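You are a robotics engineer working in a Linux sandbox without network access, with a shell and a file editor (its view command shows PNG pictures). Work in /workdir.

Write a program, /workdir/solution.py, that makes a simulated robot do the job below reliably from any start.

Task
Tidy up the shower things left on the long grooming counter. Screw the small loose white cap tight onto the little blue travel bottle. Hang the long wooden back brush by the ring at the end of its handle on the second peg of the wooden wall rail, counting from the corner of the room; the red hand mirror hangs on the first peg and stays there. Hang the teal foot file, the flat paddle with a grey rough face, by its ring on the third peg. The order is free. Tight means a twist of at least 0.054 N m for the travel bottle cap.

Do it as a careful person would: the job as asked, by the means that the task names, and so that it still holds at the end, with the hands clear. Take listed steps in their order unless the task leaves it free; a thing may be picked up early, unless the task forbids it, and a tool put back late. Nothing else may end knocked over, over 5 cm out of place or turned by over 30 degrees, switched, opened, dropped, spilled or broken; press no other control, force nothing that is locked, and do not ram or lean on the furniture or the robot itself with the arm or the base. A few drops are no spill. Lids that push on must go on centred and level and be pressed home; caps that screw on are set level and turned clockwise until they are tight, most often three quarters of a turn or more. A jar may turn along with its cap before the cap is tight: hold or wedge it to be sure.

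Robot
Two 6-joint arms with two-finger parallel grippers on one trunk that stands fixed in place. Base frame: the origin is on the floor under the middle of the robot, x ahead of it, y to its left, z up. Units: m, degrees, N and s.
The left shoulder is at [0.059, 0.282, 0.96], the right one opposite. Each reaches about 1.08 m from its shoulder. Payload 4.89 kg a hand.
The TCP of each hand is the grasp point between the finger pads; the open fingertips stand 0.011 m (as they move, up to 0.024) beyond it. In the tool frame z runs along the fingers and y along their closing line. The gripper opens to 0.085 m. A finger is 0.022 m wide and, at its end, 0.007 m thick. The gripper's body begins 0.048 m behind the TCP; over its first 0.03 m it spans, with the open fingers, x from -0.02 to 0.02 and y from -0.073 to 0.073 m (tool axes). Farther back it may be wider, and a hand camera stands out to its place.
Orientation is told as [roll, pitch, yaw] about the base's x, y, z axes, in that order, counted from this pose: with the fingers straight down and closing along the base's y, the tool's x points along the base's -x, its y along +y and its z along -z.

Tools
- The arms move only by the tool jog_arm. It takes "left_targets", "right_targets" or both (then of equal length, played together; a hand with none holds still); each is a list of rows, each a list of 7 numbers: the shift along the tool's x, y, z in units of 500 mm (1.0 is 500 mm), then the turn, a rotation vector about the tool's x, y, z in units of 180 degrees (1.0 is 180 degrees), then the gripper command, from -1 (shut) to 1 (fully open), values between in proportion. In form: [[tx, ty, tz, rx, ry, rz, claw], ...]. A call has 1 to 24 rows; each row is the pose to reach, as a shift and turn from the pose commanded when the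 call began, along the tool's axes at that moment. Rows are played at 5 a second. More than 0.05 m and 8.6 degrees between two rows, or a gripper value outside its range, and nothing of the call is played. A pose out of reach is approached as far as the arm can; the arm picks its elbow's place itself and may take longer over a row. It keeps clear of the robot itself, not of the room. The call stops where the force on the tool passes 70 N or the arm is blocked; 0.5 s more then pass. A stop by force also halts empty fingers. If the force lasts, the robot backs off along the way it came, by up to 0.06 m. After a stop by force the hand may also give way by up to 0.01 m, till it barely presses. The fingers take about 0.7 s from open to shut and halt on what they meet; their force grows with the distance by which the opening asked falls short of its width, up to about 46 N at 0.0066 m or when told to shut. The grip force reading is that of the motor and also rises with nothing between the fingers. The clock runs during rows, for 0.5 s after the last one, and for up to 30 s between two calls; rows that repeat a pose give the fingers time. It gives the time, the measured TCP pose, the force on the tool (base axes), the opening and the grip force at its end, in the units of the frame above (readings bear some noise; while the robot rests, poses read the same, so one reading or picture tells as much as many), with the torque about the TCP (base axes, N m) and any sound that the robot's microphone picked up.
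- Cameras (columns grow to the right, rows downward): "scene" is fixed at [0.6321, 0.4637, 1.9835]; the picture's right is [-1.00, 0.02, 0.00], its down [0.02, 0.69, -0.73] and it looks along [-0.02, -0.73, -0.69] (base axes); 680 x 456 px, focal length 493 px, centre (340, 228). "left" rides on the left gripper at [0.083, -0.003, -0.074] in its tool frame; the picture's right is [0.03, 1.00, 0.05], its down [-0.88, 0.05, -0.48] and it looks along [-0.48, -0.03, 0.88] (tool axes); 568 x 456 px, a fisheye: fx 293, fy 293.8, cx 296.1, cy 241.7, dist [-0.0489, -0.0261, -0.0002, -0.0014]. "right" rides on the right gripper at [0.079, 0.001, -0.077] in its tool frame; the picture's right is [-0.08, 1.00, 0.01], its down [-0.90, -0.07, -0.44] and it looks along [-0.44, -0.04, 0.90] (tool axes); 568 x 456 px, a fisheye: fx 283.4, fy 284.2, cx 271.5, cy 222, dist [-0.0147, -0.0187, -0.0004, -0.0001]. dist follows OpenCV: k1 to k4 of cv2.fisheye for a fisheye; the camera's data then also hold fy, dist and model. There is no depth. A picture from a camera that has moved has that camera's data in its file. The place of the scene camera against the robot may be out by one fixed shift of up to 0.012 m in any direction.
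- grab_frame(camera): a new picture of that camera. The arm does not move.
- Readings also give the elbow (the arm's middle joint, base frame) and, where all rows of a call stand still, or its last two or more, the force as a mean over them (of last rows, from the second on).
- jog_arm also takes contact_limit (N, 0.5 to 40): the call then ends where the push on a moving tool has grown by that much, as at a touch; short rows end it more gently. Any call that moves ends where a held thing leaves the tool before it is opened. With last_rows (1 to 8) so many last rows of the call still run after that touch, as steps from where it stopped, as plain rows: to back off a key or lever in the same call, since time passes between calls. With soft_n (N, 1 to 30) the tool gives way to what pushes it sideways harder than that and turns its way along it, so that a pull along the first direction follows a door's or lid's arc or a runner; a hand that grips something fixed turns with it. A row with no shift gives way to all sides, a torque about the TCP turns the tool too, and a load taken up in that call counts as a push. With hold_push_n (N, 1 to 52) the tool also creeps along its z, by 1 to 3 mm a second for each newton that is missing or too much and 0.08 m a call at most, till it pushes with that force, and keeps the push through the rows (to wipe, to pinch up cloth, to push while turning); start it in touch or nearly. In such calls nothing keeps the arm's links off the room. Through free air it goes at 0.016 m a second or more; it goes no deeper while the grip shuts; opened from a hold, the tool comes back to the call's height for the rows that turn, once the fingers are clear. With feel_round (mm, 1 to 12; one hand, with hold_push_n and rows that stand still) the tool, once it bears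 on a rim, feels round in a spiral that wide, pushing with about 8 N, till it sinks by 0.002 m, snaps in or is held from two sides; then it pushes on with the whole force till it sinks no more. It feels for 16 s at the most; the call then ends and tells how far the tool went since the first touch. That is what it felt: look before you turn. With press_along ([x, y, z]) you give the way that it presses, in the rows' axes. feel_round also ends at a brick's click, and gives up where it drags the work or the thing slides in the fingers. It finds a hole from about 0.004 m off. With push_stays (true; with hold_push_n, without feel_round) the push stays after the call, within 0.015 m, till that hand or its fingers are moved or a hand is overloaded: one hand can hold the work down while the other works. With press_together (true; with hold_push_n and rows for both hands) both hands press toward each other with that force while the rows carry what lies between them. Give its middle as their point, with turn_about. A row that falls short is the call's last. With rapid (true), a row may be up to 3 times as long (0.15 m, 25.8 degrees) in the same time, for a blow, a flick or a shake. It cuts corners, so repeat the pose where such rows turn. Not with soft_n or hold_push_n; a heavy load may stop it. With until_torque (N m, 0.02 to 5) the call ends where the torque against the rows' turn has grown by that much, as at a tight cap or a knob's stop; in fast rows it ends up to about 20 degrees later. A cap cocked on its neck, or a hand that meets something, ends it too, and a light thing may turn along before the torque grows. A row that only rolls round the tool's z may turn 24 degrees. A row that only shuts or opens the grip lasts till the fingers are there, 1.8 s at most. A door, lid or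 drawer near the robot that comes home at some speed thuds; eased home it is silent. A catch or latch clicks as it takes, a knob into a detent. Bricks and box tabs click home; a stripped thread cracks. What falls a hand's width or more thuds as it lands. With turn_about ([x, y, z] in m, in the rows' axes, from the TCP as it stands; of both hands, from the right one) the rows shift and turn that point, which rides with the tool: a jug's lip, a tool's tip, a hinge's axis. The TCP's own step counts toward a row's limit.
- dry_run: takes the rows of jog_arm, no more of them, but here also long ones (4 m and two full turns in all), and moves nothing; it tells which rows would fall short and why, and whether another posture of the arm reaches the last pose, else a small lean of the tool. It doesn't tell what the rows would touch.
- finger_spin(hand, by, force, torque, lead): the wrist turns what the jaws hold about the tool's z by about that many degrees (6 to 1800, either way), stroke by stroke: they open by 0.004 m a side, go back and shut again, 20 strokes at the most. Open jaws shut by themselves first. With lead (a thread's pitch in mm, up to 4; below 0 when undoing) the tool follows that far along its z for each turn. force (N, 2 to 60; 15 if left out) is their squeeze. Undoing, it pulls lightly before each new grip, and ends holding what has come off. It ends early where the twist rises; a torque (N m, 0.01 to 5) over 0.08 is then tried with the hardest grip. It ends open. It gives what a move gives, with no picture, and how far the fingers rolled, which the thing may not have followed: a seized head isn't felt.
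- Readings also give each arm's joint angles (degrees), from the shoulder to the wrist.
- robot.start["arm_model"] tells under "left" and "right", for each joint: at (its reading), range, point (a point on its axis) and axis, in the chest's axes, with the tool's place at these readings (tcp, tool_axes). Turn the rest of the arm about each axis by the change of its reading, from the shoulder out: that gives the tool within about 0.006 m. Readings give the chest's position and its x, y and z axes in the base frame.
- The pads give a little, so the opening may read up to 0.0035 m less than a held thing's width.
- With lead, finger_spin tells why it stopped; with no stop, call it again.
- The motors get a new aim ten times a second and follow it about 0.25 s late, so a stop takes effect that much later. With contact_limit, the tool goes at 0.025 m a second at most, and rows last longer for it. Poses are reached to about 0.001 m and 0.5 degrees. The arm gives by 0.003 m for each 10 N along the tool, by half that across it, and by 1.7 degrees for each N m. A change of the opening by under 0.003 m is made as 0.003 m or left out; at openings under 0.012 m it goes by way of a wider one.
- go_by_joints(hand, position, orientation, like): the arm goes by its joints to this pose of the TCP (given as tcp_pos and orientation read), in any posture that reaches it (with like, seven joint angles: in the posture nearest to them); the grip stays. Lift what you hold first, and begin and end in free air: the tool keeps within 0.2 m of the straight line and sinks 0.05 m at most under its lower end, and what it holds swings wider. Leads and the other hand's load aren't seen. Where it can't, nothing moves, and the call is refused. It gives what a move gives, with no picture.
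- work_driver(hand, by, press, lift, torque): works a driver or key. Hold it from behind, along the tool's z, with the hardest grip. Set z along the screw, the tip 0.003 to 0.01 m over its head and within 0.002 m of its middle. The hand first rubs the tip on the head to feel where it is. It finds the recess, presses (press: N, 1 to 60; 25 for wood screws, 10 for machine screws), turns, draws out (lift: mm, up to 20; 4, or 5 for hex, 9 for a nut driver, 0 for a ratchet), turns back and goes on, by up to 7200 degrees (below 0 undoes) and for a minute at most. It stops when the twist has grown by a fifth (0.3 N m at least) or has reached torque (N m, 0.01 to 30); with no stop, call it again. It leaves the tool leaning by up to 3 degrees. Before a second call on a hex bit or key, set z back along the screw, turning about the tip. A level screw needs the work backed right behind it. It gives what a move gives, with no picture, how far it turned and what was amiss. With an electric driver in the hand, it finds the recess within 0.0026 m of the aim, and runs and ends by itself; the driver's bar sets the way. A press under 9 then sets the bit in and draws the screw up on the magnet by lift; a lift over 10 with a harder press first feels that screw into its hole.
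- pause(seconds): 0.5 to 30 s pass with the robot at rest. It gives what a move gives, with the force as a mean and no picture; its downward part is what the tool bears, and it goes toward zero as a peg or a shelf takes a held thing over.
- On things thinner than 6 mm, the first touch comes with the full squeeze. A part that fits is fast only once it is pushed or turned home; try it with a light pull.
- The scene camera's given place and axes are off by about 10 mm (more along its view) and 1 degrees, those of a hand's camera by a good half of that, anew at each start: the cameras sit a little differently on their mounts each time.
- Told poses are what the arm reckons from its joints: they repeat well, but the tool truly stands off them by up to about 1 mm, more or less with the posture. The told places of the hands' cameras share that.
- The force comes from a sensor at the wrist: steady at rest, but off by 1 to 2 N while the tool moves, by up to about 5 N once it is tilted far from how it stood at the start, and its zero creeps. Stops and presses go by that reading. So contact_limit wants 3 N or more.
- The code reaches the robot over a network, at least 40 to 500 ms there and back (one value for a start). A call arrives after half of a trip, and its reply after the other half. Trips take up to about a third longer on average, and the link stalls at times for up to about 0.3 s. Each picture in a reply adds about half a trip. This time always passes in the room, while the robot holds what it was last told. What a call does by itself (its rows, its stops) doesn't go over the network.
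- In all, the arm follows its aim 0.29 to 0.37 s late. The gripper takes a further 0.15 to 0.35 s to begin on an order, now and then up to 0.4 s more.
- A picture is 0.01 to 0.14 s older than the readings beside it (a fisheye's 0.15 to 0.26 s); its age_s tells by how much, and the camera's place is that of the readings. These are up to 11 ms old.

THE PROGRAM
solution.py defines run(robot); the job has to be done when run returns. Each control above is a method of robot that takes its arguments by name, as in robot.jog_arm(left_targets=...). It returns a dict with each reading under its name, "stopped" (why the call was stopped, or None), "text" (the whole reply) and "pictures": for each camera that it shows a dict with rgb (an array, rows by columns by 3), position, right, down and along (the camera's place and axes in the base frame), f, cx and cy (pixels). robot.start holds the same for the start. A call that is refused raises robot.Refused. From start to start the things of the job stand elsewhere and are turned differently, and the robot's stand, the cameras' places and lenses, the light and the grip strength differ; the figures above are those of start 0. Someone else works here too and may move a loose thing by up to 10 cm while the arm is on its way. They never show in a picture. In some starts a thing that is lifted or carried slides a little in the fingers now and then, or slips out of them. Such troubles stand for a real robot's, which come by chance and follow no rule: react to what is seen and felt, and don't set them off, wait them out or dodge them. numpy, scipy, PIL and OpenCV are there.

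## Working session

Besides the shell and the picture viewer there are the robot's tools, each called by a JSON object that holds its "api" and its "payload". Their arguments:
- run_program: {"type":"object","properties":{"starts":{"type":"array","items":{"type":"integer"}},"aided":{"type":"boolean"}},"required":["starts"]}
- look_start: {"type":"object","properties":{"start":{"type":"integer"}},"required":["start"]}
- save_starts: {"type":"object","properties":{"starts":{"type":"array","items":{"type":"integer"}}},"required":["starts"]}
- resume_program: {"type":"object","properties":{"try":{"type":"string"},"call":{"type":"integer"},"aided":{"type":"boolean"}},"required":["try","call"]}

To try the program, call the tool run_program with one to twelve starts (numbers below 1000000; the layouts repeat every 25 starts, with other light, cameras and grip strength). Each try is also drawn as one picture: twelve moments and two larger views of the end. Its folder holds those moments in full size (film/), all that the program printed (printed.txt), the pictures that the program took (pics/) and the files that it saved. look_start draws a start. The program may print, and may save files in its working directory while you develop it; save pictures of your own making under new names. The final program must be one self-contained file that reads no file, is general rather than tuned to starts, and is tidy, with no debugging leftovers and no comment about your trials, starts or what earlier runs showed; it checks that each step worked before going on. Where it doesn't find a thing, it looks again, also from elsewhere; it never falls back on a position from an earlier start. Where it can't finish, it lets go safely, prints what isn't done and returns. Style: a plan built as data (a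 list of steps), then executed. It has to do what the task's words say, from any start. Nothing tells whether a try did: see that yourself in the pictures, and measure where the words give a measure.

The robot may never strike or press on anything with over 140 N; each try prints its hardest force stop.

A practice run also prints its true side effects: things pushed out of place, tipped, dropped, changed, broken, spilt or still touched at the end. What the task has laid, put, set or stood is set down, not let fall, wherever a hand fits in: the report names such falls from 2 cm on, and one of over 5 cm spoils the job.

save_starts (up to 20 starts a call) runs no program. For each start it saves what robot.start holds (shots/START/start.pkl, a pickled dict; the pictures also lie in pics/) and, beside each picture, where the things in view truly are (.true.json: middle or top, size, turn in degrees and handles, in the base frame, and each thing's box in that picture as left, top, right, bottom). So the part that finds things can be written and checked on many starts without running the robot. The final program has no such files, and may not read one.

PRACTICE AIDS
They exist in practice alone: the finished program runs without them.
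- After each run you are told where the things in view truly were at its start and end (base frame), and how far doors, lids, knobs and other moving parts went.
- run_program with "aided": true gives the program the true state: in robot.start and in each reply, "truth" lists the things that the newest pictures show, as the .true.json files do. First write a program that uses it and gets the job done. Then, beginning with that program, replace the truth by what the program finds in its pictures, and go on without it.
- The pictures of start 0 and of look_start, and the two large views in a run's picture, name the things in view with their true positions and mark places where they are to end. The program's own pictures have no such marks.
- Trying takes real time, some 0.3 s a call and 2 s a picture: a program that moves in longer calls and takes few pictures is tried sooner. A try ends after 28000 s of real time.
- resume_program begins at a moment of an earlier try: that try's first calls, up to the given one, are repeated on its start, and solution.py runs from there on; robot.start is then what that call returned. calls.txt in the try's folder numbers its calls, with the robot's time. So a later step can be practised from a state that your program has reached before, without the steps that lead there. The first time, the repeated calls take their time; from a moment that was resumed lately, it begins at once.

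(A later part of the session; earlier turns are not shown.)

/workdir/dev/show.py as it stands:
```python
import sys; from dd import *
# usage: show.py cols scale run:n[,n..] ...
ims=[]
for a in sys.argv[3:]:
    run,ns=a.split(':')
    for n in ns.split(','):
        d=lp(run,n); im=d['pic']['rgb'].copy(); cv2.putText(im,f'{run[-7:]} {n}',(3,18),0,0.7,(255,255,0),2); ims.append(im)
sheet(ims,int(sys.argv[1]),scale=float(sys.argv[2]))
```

{"api": "run_program", "payload": {"starts": [102,103,104,105,106,107,108,109,110,111,112,113], "aided": true}}

```text
start 102: the program ran to its end; ended at 478 s after 233 calls; force stops 0; side effects: none; picture: runs/030_start102/film.png
truly, at the start (base frame, m): travel shampoo bottle middle [0.409, -0.428, 0.908], turned 112.0 degrees; back brush middle [0.399, -0.705, 0.88], turned -143.0 degrees; second peg top [0.321, -0.991, 1.351], turned 140.0 degrees; pumice foot file middle [0.321, -0.645, 0.872], turned -143.0 degrees; third peg top [0.236, -0.921, 1.351], turned 140.0 degrees
truly, at the end (base frame, m): travel shampoo bottle middle [0.409, -0.428, 0.908], turned 111.0 degrees; back brush middle [0.324, -0.992, 1.191], turned 48.0 degrees; second peg top [0.321, -0.991, 1.351], turned 140.0 degrees; pumice foot file middle [0.236, -0.922, 1.258], turned -124.0 degrees; third peg top [0.236, -0.921, 1.351], turned 140.0 degrees; hand mirror middle [0.405, -1.062, 1.254], turned 106.0 degrees; curling iron clamp middle [0.395, -0.857, 0.906], turned to -0.0 degrees (shut 0.0, open 22.0); curling iron middle [0.387, -0.866, 0.883], turned -130.0 degrees
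truly, parts that move: curling iron clamp turns from 0 (shut) to 22 (open) degrees: -0 at the start, -0 to -0 on the way, -0 at the end; curling iron switch slides from 0 (shut) to 12 (open) mm: 0 at the start, 0 to 0 on the way, 0 at the end; right counter top drawer slides from 0 (shut) to 504 (open) mm: 0 at the start, 0 to 0 on the way, 0 at the end; battery tester test button slides from 0 (shut) to 3 (open) mm: -0 at the start, -0 to -0 on the way, -0 at the end; nail lamp start button slides from 0 (shut) to 3 (open) mm: -0 at the start, -0 to -0 on the way, -0 at the end; electric toothbrush power button slides from 0 (shut) to 3 (open) mm: -0 at the start, -0 to -0 on the way, -0 at the end; sensor soap dispenser lid turns from 0 (shut) to 100 (open) degrees: -0 at the start, -0 to -0 on the way, -0 at the end
hang the foot file: the foot file is not where it was
All done.

start 103: the program ran to its end; ended at 808 s after 447 calls; force stops 0; side effects: none; picture: runs/030_start103/film.png
truly, at the start (base frame, m): travel shampoo bottle middle [0.91, -0.099, 0.906], turned 174.0 degrees; back brush middle [0.83, -0.227, 0.878], turned -92.0 degrees; second peg top [0.978, -0.481, 1.349], turned -176.0 degrees; pumice foot file middle [0.719, -0.247, 0.87], turned -96.0 degrees; third peg top [0.868, -0.488, 1.349], turned -176.0 degrees
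truly, at the end (base frame, m): travel shampoo bottle middle [0.911, -0.099, 0.906], turned 177.0 degrees; back brush middle [0.977, -0.474, 1.189], turned -173.0 degrees; second peg top [0.978, -0.481, 1.349], turned -176.0 degrees; pumice foot file middle [0.868, -0.505, 1.256], turned -176.0 degrees; third peg top [0.868, -0.488, 1.349], turned -176.0 degrees; hand mirror middle [1.088, -0.474, 1.252], turned 150.0 degrees; curling iron clamp middle [0.939, -0.332, 0.904], turned to -0.0 degrees (shut 0.0, open 22.0); travel bottle cap middle [0.911, -0.099, 0.944], turned 91.0 degrees; curling iron switch middle [0.946, -0.443, 0.899], slid to 0.0 (shut 0.0, open 0.012); curling iron middle [0.94, -0.344, 0.881], turned -86.0 degrees; rechargeable battery middle [0.996, -0.272, 0.891], turned -97.0 degrees; lipstick middle [1.22, -0.267, 1.414], turned -70.0 degrees; rechargeable battery middle [1.01, -0.31, 0.891], turned -61.0 degrees; lipstick middle [1.217, -0.219, 1.414], turned -74.0 degrees
truly, parts that move: curling iron clamp turns from 0 (shut) to 22 (open) degrees: -0 at the start, -0 to -0 on the way, -0 at the end; right counter top drawer slides from 0 (shut) to 504 (open) mm: 45 at the start, 45 to 45 on the way, 45 at the end; curling iron switch slides from 0 (shut) to 12 (open) mm: 0 at the start, 0 to 0 on the way, 0 at the end; battery tester test button slides from 0 (shut) to 3 (open) mm: -0 at the start, -0 to -0 on the way, -0 at the end; nail lamp start button slides from 0 (shut) to 3 (open) mm: -0 at the start, -0 to -0 on the way, -0 at the end; electric toothbrush power button slides from 0 (shut) to 3 (open) mm: -0 at the start, -0 to -0 on the way, -0 at the end; sensor soap dispenser lid turns from 0 (shut) to 100 (open) degrees: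 -0 at the start, -0 to -0 on the way, -0 at the end
hang the back brush: stopped in row 5 (right hand): the held thing left the tool; the commanded pose is now the measured one
hang the foot file: stopped in row 8 (right hand): the held thing left the tool; the commanded pose is now the measured one
hang the foot file: stopped in row 4 (right hand): the held thing left the tool; the commanded pose is now the measured one
All done.

start 104: the program ran to its end; ended at 508 s after 285 calls; force stops 0; side effects: none; picture: runs/030_start104/film.png
truly, at the start (base frame, m): travel shampoo bottle middle [0.842, -0.257, 0.898], turned -164.0 degrees; back brush middle [0.758, -0.287, 0.87], turned -82.0 degrees; second peg top [0.896, -0.566, 1.341], turned 180.0 degrees; pumice foot file middle [0.653, -0.32, 0.862], turned -87.0 degrees; third peg top [0.786, -0.566, 1.341], turned 180.0 degrees
truly, at the end (base frame, m): travel shampoo bottle middle [0.842, -0.257, 0.898], turned -167.0 degrees; back brush middle [0.895, -0.555, 1.181], turned -176.0 degrees; second peg top [0.896, -0.566, 1.341], turned 180.0 degrees; pumice foot file middle [0.785, -0.563, 1.248], turned 180.0 degrees; third peg top [0.786, -0.566, 1.341], turned 180.0 degrees; hand mirror middle [1.006, -0.566, 1.244], turned 146.0 degrees; travel bottle cap middle [0.842, -0.257, 0.936], turned 119.0 degrees; curling iron clamp middle [0.867, -0.415, 0.896], turned to -0.0 degrees (shut 0.0, open 22.0); curling iron switch middle [0.867, -0.526, 0.891], slid to 0.0 (shut 0.0, open 0.012); curling iron middle [0.867, -0.427, 0.873], turned -90.0 degrees
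truly, parts that move: curling iron clamp turns from 0 (shut) to 22 (open) degrees: -0 at the start, -0 to -0 on the way, -0 at the end; battery tester test button slides from 0 (shut) to 3 (open) mm: -0 at the start, -0 to -0 on the way, -0 at the end; curling iron switch slides from 0 (shut) to 12 (open) mm: 0 at the start, 0 to 0 on the way, 0 at the end; right counter top drawer slides from 0 (shut) to 504 (open) mm: 0 at the start, 0 to 0 on the way, 0 at the end; nail lamp start button slides from 0 (shut) to 3 (open) mm: -0 at the start, -0 to -0 on the way, -0 at the end; electric toothbrush power button slides from 0 (shut) to 3 (open) mm: -0 at the start, -0 to -0 on the way, -0 at the end; sensor soap dispenser lid turns from 0 (shut) to 100 (open) degrees: -0 at the start, -0 to -0 on the way, -0 at the end
hang the back brush: the back brush is not where it was
All done.

start 105: the program ran to its end; ended at 481 s after 234 calls; force stops 0; side effects: none; picture: runs/030_start105/film.png
truly, at the start (base frame, m): travel shampoo bottle middle [0.695, -0.186, 0.901], turned 20.0 degrees; back brush middle [0.88, -0.268, 0.873], turned -98.0 degrees; second peg top [1.024, -0.531, 1.344], turned -178.0 degrees; pumice foot file middle [0.75, -0.281, 0.865], turned -140.0 degrees; third peg top [0.914, -0.535, 1.344], turned -178.0 degrees
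truly, at the end (base frame, m): travel shampoo bottle middle [0.695, -0.185, 0.901], turned 20.0 degrees; back brush middle [1.023, -0.517, 1.184], turned -130.0 degrees; second peg top [1.024, -0.531, 1.344], turned -178.0 degrees; pumice foot file middle [0.913, -0.531, 1.251], turned 158.0 degrees; third peg top [0.914, -0.535, 1.344], turned -178.0 degrees; hand mirror middle [1.134, -0.527, 1.247], turned 148.0 degrees; curling iron clamp middle [0.989, -0.381, 0.899], turned to -0.0 degrees (shut 0.0, open 22.0); travel bottle cap middle [0.695, -0.185, 0.938], turned 156.0 degrees; curling iron middle [0.989, -0.394, 0.876], turned -88.0 degrees
truly, parts that move: curling iron clamp turns from 0 (shut) to 22 (open) degrees: -0 at the start, -0 to -0 on the way, -0 at the end; nail lamp start button slides from 0 (shut) to 3 (open) mm: -0 at the start, -0 to -0 on the way, -0 at the end; curling iron switch slides from 0 (shut) to 12 (open) mm: 0 at the start, 0 to 0 on the way, 0 at the end; right counter top drawer slides from 0 (shut) to 504 (open) mm: 0 at the start, 0 to 0 on the way, 0 at the end; battery tester test button slides from 0 (shut) to 3 (open) mm: -0 at the start, -0 to -0 on the way, -0 at the end; electric toothbrush power button slides from 0 (shut) to 3 (open) mm: -0 at the start, -0 to -0 on the way, -0 at the end
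hang the foot file: the fingers met something beside the foot file
All done.

start 106: the program ran to its end; ended at 390 s after 210 calls; force stops 0; side effects: none; picture: runs/030_start106/film.png
truly, at the start (base frame, m): travel shampoo bottle middle [0.602, -0.308, 0.892], turned 85.0 degrees; back brush middle [0.764, -0.351, 0.864], turned -98.0 degrees; second peg top [0.858, -0.627, 1.335], turned 174.0 degrees; pumice foot file middle [0.667, -0.369, 0.856], turned -84.0 degrees; third peg top [0.749, -0.616, 1.335], turned 174.0 degrees
truly, at the end (base frame, m): travel shampoo bottle middle [0.603, -0.308, 0.892], turned 82.0 degrees; back brush middle [0.859, -0.62, 1.175], turned -171.0 degrees; second peg top [0.858, -0.627, 1.335], turned 174.0 degrees; pumice foot file middle [0.751, -0.613, 1.243], turned 50.0 degrees; third peg top [0.749, -0.616, 1.335], turned 174.0 degrees; hand mirror middle [0.968, -0.638, 1.238], turned 140.0 degrees; travel bottle cap middle [0.603, -0.308, 0.929], turned 107.0 degrees; curling iron clamp middle [0.845, -0.474, 0.89], turned to -0.0 degrees (shut 0.0, open 22.0); curling iron middle [0.843, -0.486, 0.867], turned -96.0 degrees; lipstick middle [1.132, -0.455, 1.4], turned -79.0 degrees
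truly, parts that move: curling iron clamp turns from 0 (shut) to 22 (open) degrees: -0 at the start, -0 to -0 on the way, -0 at the end; curling iron switch slides from 0 (shut) to 12 (open) mm: 0 at the start, 0 to 0 on the way, 0 at the end; right counter top drawer slides from 0 (shut) to 504 (open) mm: 0 at the start, 0 to 0 on the way, 0 at the end; battery tester test button slides from 0 (shut) to 3 (open) mm: -0 at the start, -0 to -0 on the way, -0 at the end; nail lamp start button slides from 0 (shut) to 3 (open) mm: -0 at the start, -0 to -0 on the way, -0 at the end; electric toothbrush power button slides from 0 (shut) to 3 (open) mm: -0 at the start, -0 to -0 on the way, -0 at the end
All done.

start 107: the program ran to its end; ended at 388 s after 207 calls; force stops 0; side effects: none; picture: runs/030_start107/film.png
truly, at the start (base frame, m): travel shampoo bottle middle [0.755, -0.017, 0.893], turned -165.0 degrees; back brush middle [0.747, -0.328, 0.865], turned -90.0 degrees; second peg top [0.88, -0.611, 1.337], turned 179.0 degrees; pumice foot file middle [0.609, -0.346, 0.857], turned 88.0 degrees; third peg top [0.77, -0.609, 1.337], turned 179.0 degrees
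truly, at the end (base frame, m): travel shampoo bottle middle [0.756, -0.019, 0.893], turned -166.0 degrees; back brush middle [0.879, -0.599, 1.176], turned -159.0 degrees; second peg top [0.88, -0.611, 1.337], turned 179.0 degrees; pumice foot file middle [0.77, -0.606, 1.243], turned -1.0 degrees; third peg top [0.77, -0.609, 1.337], turned 179.0 degrees; hand mirror middle [0.99, -0.614, 1.239], turned 145.0 degrees; curling iron clamp middle [0.854, -0.459, 0.891], turned to -0.0 degrees (shut 0.0, open 22.0); curling iron middle [0.854, -0.472, 0.868], turned -91.0 degrees
truly, parts that move: curling iron clamp turns from 0 (shut) to 22 (open) degrees: -0 at the start, -0 to -0 on the way, -0 at the end; curling iron switch slides from 0 (shut) to 12 (open) mm: 0 at the start, 0 to 0 on the way, 0 at the end; right counter top drawer slides from 0 (shut) to 504 (open) mm: 0 at the start, 0 to 0 on the way, 0 at the end; battery tester test button slides from 0 (shut) to 3 (open) mm: -0 at the start, -0 to -0 on the way, -0 at the end; nail lamp start button slides from 0 (shut) to 3 (open) mm: -0 at the start, -0 to -0 on the way, -0 at the end; electric toothbrush power button slides from 0 (shut) to 3 (open) mm: -0 at the start, -0 to -0 on the way, -0 at the end
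All done.

start 108: the program ran to its end; ended at 422 s after 210 calls; force stops 0; side effects: none; picture: runs/030_start108/film.png
truly, at the start (base frame, m): travel shampoo bottle middle [0.652, 0.213, 0.902], turned 9.0 degrees; back brush middle [0.847, -0.149, 0.874], turned -94.0 degrees; second peg top [1.01, -0.4, 1.345], turned -173.0 degrees; pumice foot file middle [0.755, -0.162, 0.866], turned -76.0 degrees; third peg top [0.901, -0.413, 1.345], turned -173.0 degrees
truly, at the end (base frame, m): travel shampoo bottle middle [0.652, 0.214, 0.902], turned 8.0 degrees; back brush middle [1.009, -0.393, 1.185], turned -126.0 degrees; second peg top [1.01, -0.4, 1.345], turned -173.0 degrees; pumice foot file middle [0.901, -0.411, 1.252], turned 7.0 degrees; third peg top [0.901, -0.413, 1.345], turned -173.0 degrees; hand mirror middle [1.119, -0.387, 1.248], turned 153.0 degrees; curling iron clamp middle [0.963, -0.253, 0.9], turned to -0.0 degrees (shut 0.0, open 22.0); curling iron middle [0.964, -0.266, 0.877], turned -83.0 degrees; travel bottle cap middle [0.652, 0.214, 0.94], turned 151.0 degrees
truly, parts that move: curling iron clamp turns from 0 (shut) to 22 (open) degrees: -0 at the start, -0 to -0 on the way, -0 at the end; right counter top drawer slides from 0 (shut) to 504 (open) mm: 73.9 at the start, 73.9 to 73.9 on the way, 73.9 at the end; curling iron switch slides from 0 (shut) to 12 (open) mm: 0 at the start, 0 to 0 on the way, 0 at the end; battery tester test button slides from 0 (shut) to 3 (open) mm: -0 at the start, -0 to -0 on the way, -0 at the end; nail lamp start button slides from 0 (shut) to 3 (open) mm: -0 at the start, -0 to -0 on the way, -0 at the end; electric toothbrush power button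 slides from 0 (shut) to 3 (open) mm: -0 at the start, -0 to -0 on the way, -0 at the end
All done.

start 109: the program ran to its end; ended at 426 s after 209 calls; force stops 0; side effects: none; picture: runs/030_start109/film.png
truly, at the start (base frame, m): travel shampoo bottle middle [0.569, -0.34, 0.902], turned 36.0 degrees; back brush middle [0.753, -0.274, 0.874], turned -89.0 degrees; second peg top [0.87, -0.564, 1.346], turned 179.0 degrees; pumice foot file middle [0.639, -0.348, 0.866], turned -89.0 degrees; third peg top [0.76, -0.562, 1.346], turned 179.0 degrees
truly, at the end (base frame, m): travel shampoo bottle middle [0.57, -0.34, 0.902], turned 36.0 degrees; back brush middle [0.872, -0.581, 1.185], turned -66.0 degrees; second peg top [0.87, -0.564, 1.346], turned 179.0 degrees; pumice foot file middle [0.76, -0.583, 1.252], turned 178.0 degrees; third peg top [0.76, -0.562, 1.346], turned 179.0 degrees; hand mirror middle [0.98, -0.566, 1.248], turned 145.0 degrees; travel bottle cap middle [0.57, -0.34, 0.94], turned 117.0 degrees; curling iron clamp middle [0.844, -0.412, 0.9], turned to -0.0 degrees (shut 0.0, open 22.0); curling iron switch middle [0.842, -0.523, 0.896], slid to 0.0 (shut 0.0, open 0.012); curling iron middle [0.843, -0.425, 0.877], turned -91.0 degrees; lipstick middle [1.129, -0.37, 1.411], turned -75.0 degrees; lipstick middle [1.129, -0.322, 1.411], turned -79.0 degrees
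truly, parts that move: curling iron clamp turns from 0 (shut) to 22 (open) degrees: -0 at the start, -0 to -0 on the way, -0 at the end; curling iron switch slides from 0 (shut) to 12 (open) mm: 0 at the start, 0 to 0 on the way, 0 at the end; right counter top drawer slides from 0 (shut) to 504 (open) mm: 0 at the start, 0 to 0 on the way, 0 at the end; battery tester test button slides from 0 (shut) to 3 (open) mm: -0 at the start, -0 to -0 on the way, -0 at the end; nail lamp start button slides from 0 (shut) to 3 (open) mm: -0 at the start, -0 to -0 on the way, -0 at the end; electric toothbrush power button slides from 0 (shut) to 3 (open) mm: -0 at the start, -0 to -0 on the way, -0 at the end
All done.

start 110: the program ran to its end; ended at 770 s after 405 calls; force stops 0; side effects: none; picture: runs/030_start110/film.png
truly, at the start (base frame, m): travel shampoo bottle middle [0.679, -0.207, 0.905], turned 104.0 degrees; back brush middle [0.729, -0.401, 0.877], turned -84.0 degrees; second peg top [0.826, -0.679, 1.348], turned 174.0 degrees; pumice foot file middle [0.606, -0.348, 0.869], turned -111.0 degrees; third peg top [0.716, -0.667, 1.348], turned 174.0 degrees
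truly, at the end (base frame, m): travel shampoo bottle middle [0.677, -0.21, 0.905], turned 102.0 degrees; back brush middle [0.823, -0.672, 1.188], turned -120.0 degrees; second peg top [0.826, -0.679, 1.348], turned 174.0 degrees; pumice foot file middle [0.718, -0.666, 1.255], turned -36.0 degrees; third peg top [0.716, -0.667, 1.348], turned 174.0 degrees; hand mirror middle [0.935, -0.691, 1.251], turned 140.0 degrees; curling iron clamp middle [0.81, -0.522, 0.903], turned to -0.0 degrees (shut 0.0, open 22.0); curling iron switch middle [0.798, -0.632, 0.898], slid to 0.0 (shut 0.0, open 0.012); curling iron middle [0.809, -0.534, 0.88], turned -96.0 degrees; travel bottle cap middle [0.677, -0.21, 0.943], turned 82.0 degrees
truly, parts that move: curling iron clamp turns from 0 (shut) to 22 (open) degrees: -0 at the start, -0 to -0 on the way, -0 at the end; curling iron switch slides from 0 (shut) to 12 (open) mm: 0 at the start, 0 to 0 on the way, 0 at the end; nail lamp start button slides from 0 (shut) to 3 (open) mm: -0 at the start, -0 to -0 on the way, -0 at the end; right counter top drawer slides from 0 (shut) to 504 (open) mm: 0 at the start, 0 to 0 on the way, 0 at the end; battery tester test button slides from 0 (shut) to 3 (open) mm: -0 at the start, -0 to -0 on the way, -0 at the end; electric toothbrush power button slides from 0 (shut) to 3 (open) mm: -0 at the start, -0 to -0 on the way, -0 at the end; sensor soap dispenser lid turns from 0 (shut) to 100 (open) degrees: -0 at the start, -0 to -0 on the way, -0 at the end
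hang the foot file: stopped in row 12 (right hand): the held thing left the tool; the commanded pose is now the measured one
hang the foot file: stopped in row 2 (right hand): the held thing left the tool; the commanded pose is now the measured one
screw the cap on: the cap has slipped
All done.

start 111: the program ran to its end; ended at 501 s after 268 calls; force stops 0; side effects: none; picture: runs/030_start111/film.png
truly, at the start (base frame, m): travel shampoo bottle middle [0.852, -0.189, 0.907], turned -3.0 degrees; back brush middle [0.743, -0.314, 0.879], turned -103.0 degrees; second peg top [0.84, -0.602, 1.35], turned 173.0 degrees; pumice foot file middle [0.564, -0.354, 0.871], turned -104.0 degrees; third peg top [0.731, -0.588, 1.35], turned 173.0 degrees
truly, at the end (base frame, m): travel shampoo bottle middle [0.852, -0.189, 0.907], turned -2.0 degrees; back brush middle [0.838, -0.608, 1.189], turned 174.0 degrees; second peg top [0.84, -0.602, 1.35], turned 173.0 degrees; pumice foot file middle [0.73, -0.598, 1.256], turned -6.0 degrees; third peg top [0.731, -0.588, 1.35], turned 173.0 degrees; hand mirror middle [0.95, -0.615, 1.252], turned 139.0 degrees; curling iron clamp middle [0.83, -0.448, 0.905], turned to -0.0 degrees (shut 0.0, open 22.0); curling iron switch middle [0.816, -0.558, 0.9], slid to 0.0 (shut 0.0, open 0.012); curling iron middle [0.828, -0.461, 0.882], turned -97.0 degrees; travel bottle cap middle [0.852, -0.189, 0.944], turned 148.0 degrees
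truly, parts that move: curling iron clamp turns from 0 (shut) to 22 (open) degrees: -0 at the start, -0 to -0 on the way, -0 at the end; curling iron switch slides from 0 (shut) to 12 (open) mm: 0 at the start, 0 to 0 on the way, 0 at the end; right counter top drawer slides from 0 (shut) to 504 (open) mm: 0 at the start, 0 to 0 on the way, 0 at the end; battery tester test button slides from 0 (shut) to 3 (open) mm: -0 at the start, -0 to -0 on the way, -0 at the end; nail lamp start button slides from 0 (shut) to 3 (open) mm: -0 at the start, -0 to -0 on the way, -0 at the end; electric toothbrush power button slides from 0 (shut) to 3 (open) mm: -0 at the start, -0 to -0 on the way, -0 at the end; sensor soap dispenser lid turns from 0 (shut) to 100 (open) degrees: -0 at the start, -0 to -0 on the way, -0 at the end
hang the foot file: stopped in row 9 (right hand): the held thing left the tool; the commanded pose is now the measured one
screw the cap on: stopped in row 7 (right hand): the held thing left the tool; the commanded pose is now the measured one
All done.

start 112: the program ran to its end; ended at 456 s after 209 calls; force stops 0; side effects: none; picture: runs/030_start112/film.png
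truly, at the start (base frame, m): travel shampoo bottle middle [0.719, 0.081, 0.893], turned -80.0 degrees; back brush middle [0.888, -0.229, 0.865], turned -94.0 degrees; second peg top [1.044, -0.494, 1.336], turned -175.0 degrees; pumice foot file middle [0.774, -0.291, 0.857], turned -110.0 degrees; third peg top [0.934, -0.504, 1.336], turned -175.0 degrees
truly, at the end (base frame, m): travel shampoo bottle middle [0.721, 0.08, 0.893], turned -79.0 degrees; back brush middle [1.045, -0.488, 1.176], turned -58.0 degrees; second peg top [1.044, -0.494, 1.336], turned -175.0 degrees; pumice foot file middle [0.933, -0.501, 1.243], turned -149.0 degrees; third peg top [0.934, -0.504, 1.336], turned -175.0 degrees; hand mirror middle [1.153, -0.484, 1.239], turned 151.0 degrees; curling iron clamp middle [1.001, -0.346, 0.891], turned to -0.0 degrees (shut 0.0, open 22.0); curling iron middle [1.003, -0.358, 0.868], turned -85.0 degrees
truly, parts that move: curling iron clamp turns from 0 (shut) to 22 (open) degrees: -0 at the start, -0 to -0 on the way, -0 at the end; battery tester test button slides from 0 (shut) to 3 (open) mm: -0 at the start, -0 to -0 on the way, -0 at the end; curling iron switch slides from 0 (shut) to 12 (open) mm: 0 at the start, 0 to 0 on the way, 0 at the end; right counter top drawer slides from 0 (shut) to 504 (open) mm: 0 at the start, 0 to 0 on the way, 0 at the end; nail lamp start button slides from 0 (shut) to 3 (open) mm: -0 at the start, -0 to -0 on the way, -0 at the end; electric toothbrush power button slides from 0 (shut) to 3 (open) mm: -0 at the start, -0 to -0 on the way, -0 at the end; counter right door turns from 0 (shut) to 95 (open) degrees: 8 at the start, 8 to 8 on the way, 8 at the end
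All done.

start 113: the program ran to its end; ended at 1795 s after 990 calls; force stops 0; side effects: none; picture: runs/030_start113/film.png
truly, at the start (base frame, m): travel shampoo bottle middle [0.85, -0.088, 0.897], turned -46.0 degrees; back brush middle [0.879, -0.379, 0.869], turned -95.0 degrees; second peg top [1.015, -0.644, 1.34], turned -177.0 degrees; pumice foot file middle [0.728, -0.414, 0.861], turned -60.0 degrees; third peg top [0.905, -0.649, 1.34], turned -177.0 degrees
truly, at the end (base frame, m): travel shampoo bottle middle [0.847, -0.09, 0.897], turned -47.0 degrees; back brush middle [1.015, -0.63, 1.18], turned -12.0 degrees; second peg top [1.015, -0.644, 1.34], turned -177.0 degrees; pumice foot file middle [0.701, -0.195, 0.876], turned 93.0 degrees; third peg top [0.905, -0.649, 1.34], turned -177.0 degrees; hand mirror middle [1.125, -0.64, 1.243], turned 149.0 degrees; curling iron clamp middle [0.979, -0.494, 0.895], turned to -0.0 degrees (shut 0.0, open 22.0); nail lamp start button middle [1.177, -0.437, 0.955], slid to -0.0 (shut 0.0, open 0.003); curling iron middle [0.98, -0.507, 0.872], turned -87.0 degrees; rechargeable battery middle [1.082, -0.456, 0.881], turned -87.0 degrees; rechargeable battery middle [1.081, -0.426, 0.881], turned -87.0 degrees; rechargeable battery middle [1.08, -0.396, 0.881], turned -87.0 degrees; battery tester test button middle [1.084, -0.564, 0.875], slid to -0.0 (shut 0.0, open 0.003); battery tester middle [1.101, -0.545, 0.872], turned -87.0 degrees; gel nail tip stand middle [1.067, -0.333, 0.872], turned 3.0 degrees; nail lamp middle [1.205, -0.39, 0.905], turned -87.0 degrees
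truly, parts that move: curling iron clamp turns from 0 (shut) to 22 (open) degrees: -0 at the start, -0 to -0 on the way, -0 at the end; battery tester test button slides from 0 (shut) to 3 (open) mm: -0 at the start, -0 to -0 on the way, -0 at the end; curling iron switch slides from 0 (shut) to 12 (open) mm: 0 at the start, 0 to 0 on the way, 0 at the end; right counter top drawer slides from 0 (shut) to 504 (open) mm: 0 at the start, 0 to 0 on the way, 0 at the end; nail lamp start button slides from 0 (shut) to 3 (open) mm: -0 at the start, -0 to -0 on the way, -0 at the end; electric toothbrush power button slides from 0 (shut) to 3 (open) mm: -0 at the start, -0 to -0 on the way, -0 at the end
hang the back brush: stopped in row 8 (right hand): the held thing left the tool; the commanded pose is now the measured one
hang the back brush: stopped in row 7 (right hand): the held thing left the tool; the commanded pose is now the measured one
hang the back brush: stopped in row 6 (right hand): the held thing left the tool; the commanded pose is now the measured one
hang the foot file: stopped in row 3 (right hand): the held thing left the tool; the commanded pose is now the measured one
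hang the foot file: the foot file is not to be seen
hang the foot file: the foot file is not to be seen
hang the foot file: the foot file is not to be seen
hang the foot file: the foot file is not to be seen
hang the foot file: the foot file is not to be seen
hang the foot file: the foot file is not to be seen
hang the foot file: the foot file is not to be seen
hang the foot file: the foot file is not to be seen
hang the foot file: the foot file is not to be seen
hang the foot file: the foot file is not to be seen
hang the foot file: the foot file is not to be seen
hang the foot file: the foot file is not to be seen
hang the foot file: the foot file is not to be seen
hang the foot file: the foot file is not to be seen
hang the foot file: the foot file is not to be seen
Not done: hang the foot file, see that the foot file still hangs
```

```bash
cd /workdir/dev; L=../runs/030_start113/log.txt; n=$(grep -n '!!!! hang the foot' $L | head -1 | cut -d: -f1); sed -n "$((n-6)),$((n+75))p" $L | grep -v 'travel r' | cut -c1-190
```

```text
      TRUE foot file [769.0, -263.0, 1030.0] (93.0, 14) in hand [-21.4, 0.1, 27.7]
198 PIC hang>measure_ring
   = best_fit foot file [773.5, -343.0, 1047.9] yaw -86.6 size 0.994 support 0.91 in hand [58.8, -0.3, 9.9] 0.0s
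      TRUE foot file [772.0, -293.0, 876.0] (106.0, 90) in hand [-88.0, 70.6, 174.9]
!!!! hang the foot file: stopped in row 3 (right hand): the held thing left the tool; the commanded pose is now the measured one
200 370.2 recover>let_go>grip r  [819.4, -325.8, 1076.1] q6 -105.6 F [1.2, 1.3, -0.4] Mz -0.07 w 0.0359 0.0 
203 PIC find>seek>survey
206 PIC find>seek>survey
209 PIC find>seek>survey
212 PIC find>seek>survey
   = find_on_counter None
215 PIC pick_by_handle>find>seek
218 PIC pick_by_handle>find>seek
221 PIC pick_by_handle>find>seek
224 PIC pick_by_handle>find>seek
227 PIC pick_by_handle>find>seek
230 PIC pick_by_handle>find>seek
233 PIC pick_by_handle>find>seek
236 PIC pick_by_handle>find>seek
239 PIC pick_by_handle>find>seek
242 PIC pick_by_handle>find>seek
   = find_fallen FILE [794.0, -371.8, 875.9] yaw -74.3 size 1.000 support 0.64 in hand [-113.2, 289.3, 135.9] 6.4s
   = find_on_counter BOTTLE [849.2, -87.9, 856.8] yaw 0.0 size 0.977 support 0.97 in hand [-61.8, 8.8, 188.1] 1.2s
244 446.8 pick_by_handle>bring_into_the_open>take r  [774.9, -305.2, 941.7] q6 -107.0 F [-0.6, 0.2, -0.2] Mz -0.01 w 0.0356 0.1 
245 450.3 pick_by_handle>bring_into_the_open>take r {'contact_limit': 5} [775.2, -304.3, 891.5] q6 -107.1 F [-0.7, 0.2, -0.1] Mz -0.01 w 0.0356 0.1 
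246 452.2 bring_into_the_open>take>grip r  [775.2, -304.4, 891.5] q6 -107.1 F [-0.6, 0.1, -0.2] Mz 0.0 w 0.0092 84.9 
247 455.1 bring_into_the_open>rise>glide r  [775.3, -303.8, 1002.1] q6 -107.0 F [-0.8, 0.1, -0.8] Mz -0.05 w 0.0089 42.5 
      TRUE foot file [772.0, -292.0, 986.0] (106.0, 90) in hand [-12.3, 0.0, 16.0]
248 457.1 pick_by_handle>bring_into_the_open>glide r {'contact_limit': 6} [795.6, -302.3, 1022.7] q6 -106.9 F [-0.5, -0.2, -0.7] Mz -0.03 w 0.0089 85.0 
      TRUE foot file [792.0, -291.0, 1007.0] (106.0, 90) in hand [-11.9, 0.4, 15.6]
      TRUE foot file [702.0, -195.0, 995.0] (93.0, 90) in hand [-11.3, 0.1, 15.3]
250 464.8 pick_by_handle>bring_into_the_open>set_down r {'contact_limit': 5} [702.5, -206.2, 897.8] q6 -85.9 F [-0.7, -0.1, -0.2] Mz -0.02 w 0.0089 84.3 
      TRUE foot file [702.0, -195.0, 882.0] (93.0, 90) in hand [-11.2, -0.0, 15.8]
251 466.7 pick_by_handle>bring_into_the_open>set_down r {'contact_limit': 3} [702.6, -206.3, 892.5] q6 -86.1 F [-0.4, -0.4, 0.1] Mz -0.02 w 0.0089 84.7 stopped in row 6 (right hand): the for
      TRUE foot file [702.0, -194.0, 877.0] (93.0, 90) in hand [-12.2, 0.0, 15.6]
252 468.4 set_down>let_go>grip r  [702.3, -206.8, 892.8] q6 -86.1 F [-0.6, 0.0, 0.5] Mz -0.03 w 0.0365 0.1 
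      TRUE foot file [701.0, -195.0, 876.0] (93.0, 90) in hand [-11.8, 0.7, 16.8]
253 471.3 set_down>rise>glide r  [701.9, -206.4, 1001.0] q6 -86.0 F [-0.6, -0.2, -0.6] Mz -0.06 w 0.0365 0.0 
256 PIC find>seek>survey
259 PIC find>seek>survey
262 PIC find>seek>survey
265 PIC find>seek>survey
   = find_on_counter None
268 PIC pick_by_handle>find>seek
271 PIC pick_by_handle>find>seek
274 PIC pick_by_handle>find>seek
277 PIC pick_by_handle>find>seek
280 PIC pick_by_handle>find>seek
283 PIC pick_by_handle>find>seek
286 PIC pick_by_handle>find>seek
289 PIC pick_by_handle>find>seek
```

```bash
cd /workdir/dev; python3 show.py 3 0.9 030_start113:268,271,274,277,280,295
```

```text
(no output)
```

View /workdir/pics/z.png

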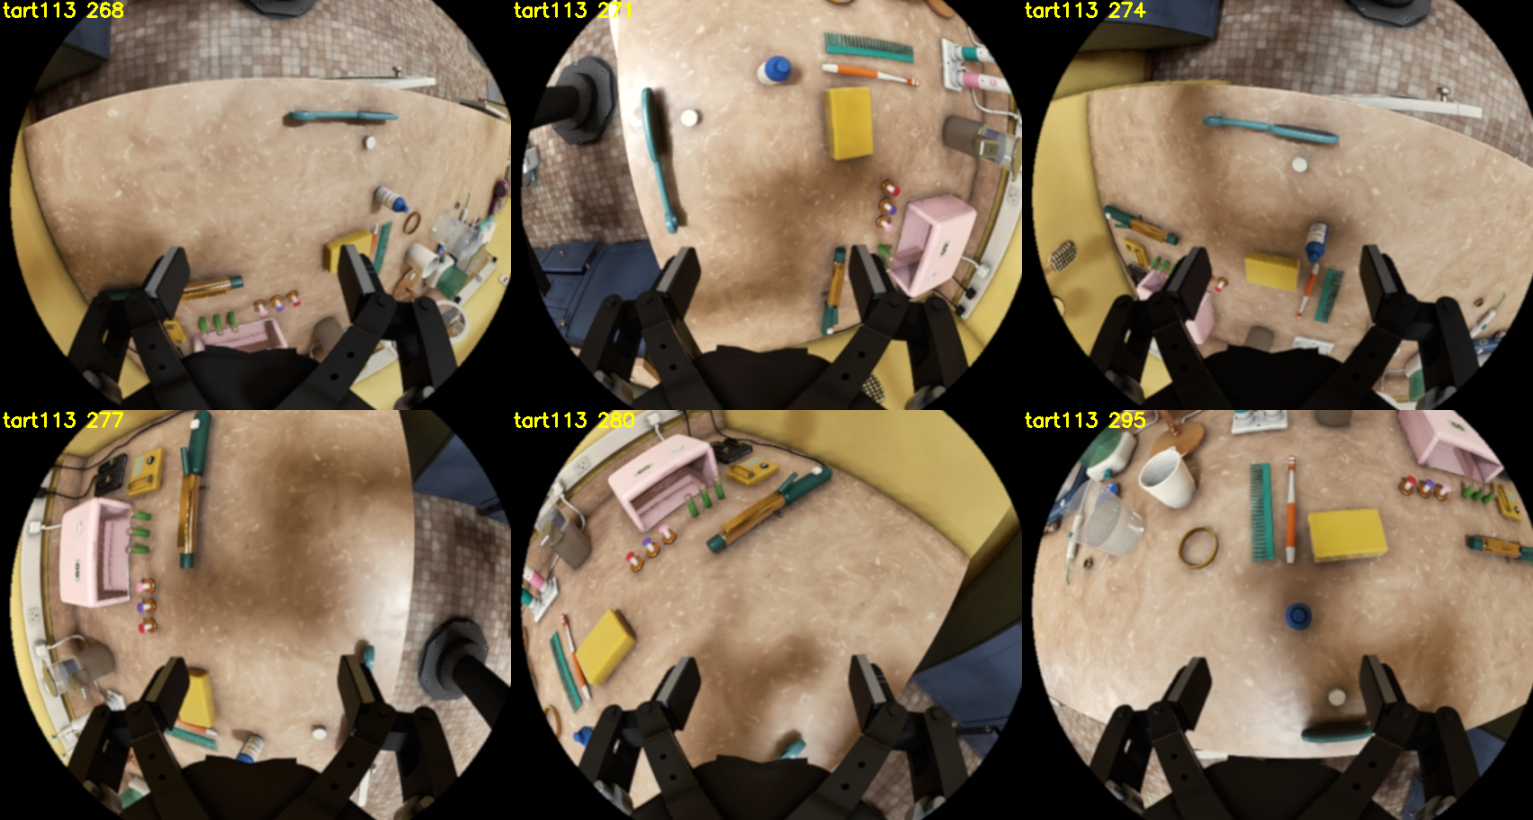

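```bash
cd /workdir/dev; cat t33.py; echo ------; cat t34.py | head -70; echo -----; grep -l find_in_hand t*.py; cat inj.sh; cat x2.py | head -70
```

```text
# find_fallen + recovery kinematics on the 023 data
from dd import *; import sol; from sol import *; import time,sys,pickle,os
from multiprocessing import Pool
def job(a):
    s,label,shape,key=J[a]; r=f'023_start{s}'; A=shots(r,'before'); B=shots(r,label); room=B[0].d['room']; t=truth_of(B,key); t0=time.time()
    f=find_fallen(B,A,shape,room); v=B[7]; im=v.rgb.copy()
    if f is None: return f'{s} {label} None',im[:330],None
    e=carry(np.linalg.inv(f.place),t['centre'])+X*(t['size'][0]/2-0.018)
    for q in traced(v,f)[1]: cv2.circle(im,tuple(int(round(x)) for x in q),1,(255,0,0),-1)
    L=carry(np.linalg.inv(room)@f.place,[(0,0,0),(-shape.length,0,0)])*100
    b=find_on_counter(B[:4],'bottle',room)
    return f'{s} {label} sup {f.support:.2f} err {e*1000} tilt {np.degrees(np.arccos(f.place[2,2])):.0f}/{t["tilt"]} ring {L[0]} end {L[1]} {time.time()-t0:.0f}s',im[:330],(s,label,f.place,room,bare_spots(B,room),b and b.place)
J=[(s,*x) for s in (26,27,28,29,31,32,33,34,35,38) for x in (('brush',BRUSH,'back brush'),('file',FILE,'foot file')) if (s,x[0]) not in ((26,'brush'),(27,'file'),(38,'file'))]
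R=Pool(2).map(job,range(len(J)))
for r in R: print(r[0])
sheet([r[1] for r in R],4,scale=0.65); pickle.dump([r[2] for r in R if r[2]],open('fallen.pkl','wb'))
------
import fake,pickle,sol,sys
from sol import *
from multiprocessing import Pool
D=pickle.load(open('fallen.pkl','rb'))
def one(i):
    s,label,place,room,bare,bottle=D[i]
    def mod(F):
        F.room=room; F.at[{'brush':'back brush','file':'foot file'}[label]]=place; F.bare=lambda *a:bare
        for n in F.home: F.home[n][2,3]=room[2,3]+0.0045*(' ' in n)
    plan=list(sol.PLAN); sol.PLAN[:]=[p for p in plan[:6]]+[plan[6 if label=='brush' else 7]]
    F,out=fake.trial(s-25,mod,False); sol.PLAN[:]=plan
    return f'{s} {label} q5 {F.q5:.0f} {list(F.worst.values())} {list(dict.fromkeys(out))}'
for r in Pool(2).imap(one,range(len(D))): print(r[:260])
-----
t40.py
t42.py
#!/bin/bash
# usage: inj.sh 'python dict of faults'
cd /workdir/dev; ./mk.sh; python3 - "$1" <<'Q'
import sys
open('../solution.py','w').write(open('sol.py').read()+open('x2.py').read().replace('@FAULTS@',sys.argv[1])+open('wrap.py').read())
Q
python3 -c "import sys; sys.path.insert(0,'/workdir'); import solution"


# ---------------- fault injection (development only) ----------------
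_POSES = [[0.2946, -0.3724, 1.4109], [0.3152, -0.3531, 1.4216], [0.2714, -0.3891, 1.4215], [0.3076, -0.2362, 1.4192], [0.2973, -0.3698, 1.4459], [0.2965, -0.2505, 1.4586], [0.3154, -0.3541, 1.429], [0.3266, -0.3443, 1.4065], [0.334, -0.1979, 1.415], [0.3221, -0.348, 1.4157], [0.2774, -0.3844, 1.418], [0.2842, -0.3793, 1.4465], [0.3163, -0.2249, 1.406], [0.2898, -0.3751, 1.41]]
_FAULTS = @FAULTS@
_S = {}
_play = Arm.play


def _faulty_play(arm, poses, **options):
    job = _S.get("job")
    if job and job.load and arm is job.right:
        for fault in _S["faults"]:
            if fault[0] == job.load.held.shape.name:
                for k, p in enumerate(poses):
                    a, n, z = carry(np.linalg.inv(job.room), p[:3, 3]); yaw = bearing(p[:3, 0] @ job.room[:3, :3]); held = job.bottle is not None
                    if eval(fault[1]):
                        _S["faults"].remove(fault)
                        _play(arm, poses[:k + 1]); was = arm.opening
                        arm.opening = arm.read("width") + (0.003 if len(fault) > 2 else 0.025); _play(arm, [arm.tool] * 3)
                        arm.opening = was; _play(arm, [arm.tool])
                        if len(fault) > 2:
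                            print("INJECTED slide"); return _play(arm, poses[k:], **options)
                        raise Setback("INJECTED drop at %.2f %.2f %.2f" % (a, n, z))
    return _play(arm, poses, **options)
Arm.play = _faulty_play


_any_hold = Job.any_hold
def _no_hold(job, *a):
    if ("drag",) in _S["faults"]:
        _S["faults"].remove(("drag",)); print("dragging"); return None
    return _any_hold(job, *a)
Job.any_hold = _no_hold


def _arm_faults(job):
    k = int(np.argmin(np.linalg.norm(np.array(_POSES) - job.robot.start["right_tcp_pos"], axis=1)))
    k = k if np.linalg.norm(np.array(_POSES[k]) - job.robot.start['right_tcp_pos']) < 0.001 else -1
    _S.update(job=job, faults=list(_FAULTS.get(k, [])))


def _tumble(job, times):
    bottle = job.find(BOTTLE)
    for k in range(times):
        cap, mouth = job.inspect_cap(bottle)
        job.tip(cap, -mouth, bottle)


def _topple(job, yaw):
    bottle = job.follow(job.find(BOTTLE), lambda seen: job.over(seen.point, CARRY, 0))
    way = job.room[:3, :3] @ heading(yaw)
    job.right.opening = 0
    job.right.move(job.right.within_reach(job.over(bottle.point - way * 0.04, CARRY, 0)))
    job.right.move(job.right.within_reach(job.over(bottle.point - way * 0.04, 0.094, 0)), 0.02)
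    job.right.move(job.right.within_reach(job.over(bottle.point + way * 0.025, 0.094, 0)), 0.015)
    job.rise(CARRY)
    job.overview = {}


def _mischief(job):
    for fault in list(_S["faults"]):
        if fault[0] in ("tumble", "topple"):
            globals()["_" + fault[0]](job, fault[1])
            _S["faults"].remove(fault)
PLAN.insert(8, Step("mischief", _mischief, tries=2))
PLAN.insert(0, Step("faults", _arm_faults))
```

```bash
cd /workdir/dev; cp sol.py bak/sol_030.py; cat t42.py; grep -E "TRUE (foot file|ack brush) \[.*, (8[0-9][0-9])\.0\] \(.*, ([5-9][0-9]|1[0-2][0-9])\)" ../runs/0[23]*/log.txt | cut -c9-110 | awk -F/ '!s[$1]++'
```

```text
import dd, re, pickle, numpy as np, sol
from sol import *
np.set_printoptions(precision=3,suppress=True,linewidth=200)
ATT=[]
_r=sol.ring_on
def r(peg,d,*a): ATT.append(a); return _r(peg,d,*a)
sol.ring_on=r
for run,n,k in (('026_start4',321,4),('026_start10',985,10)):
    v=dd.view(run,n); d=v.d
    class R: start=pickle.load(open(f'/workdir/shots/{k}/start.pkl','rb'))
    job=Job(R); job.room=d['room']; held=Sighting(FILE,d['held'].copy(),0.995); job.load=Load(held,None,0.0167)
    for stage in range(2):
        way=job.threading_way(d['pegs'][3]); print(run,ATT[-1],[job.right.posture(job.holding_at(w))[4:] for w in way])
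        f=find_in_hand(v,held); held.place=np.linalg.inv(v.tool)@f.place
022_start11/log.txt:      TRUE foot file [783.0, -540.0, 887.0] (82.0, 86) in hand [-209.5, 35.4, 357.
026_start4/log.txt:      TRUE foot file [683.0, -600.0, 878.0] (-1.0, 90) in hand [45.9, -360.9, 127.3
030_start113/log.txt:      TRUE foot file [772.0, -293.0, 876.0] (106.0, 90) in hand [-88.0, 70.6, 174
```

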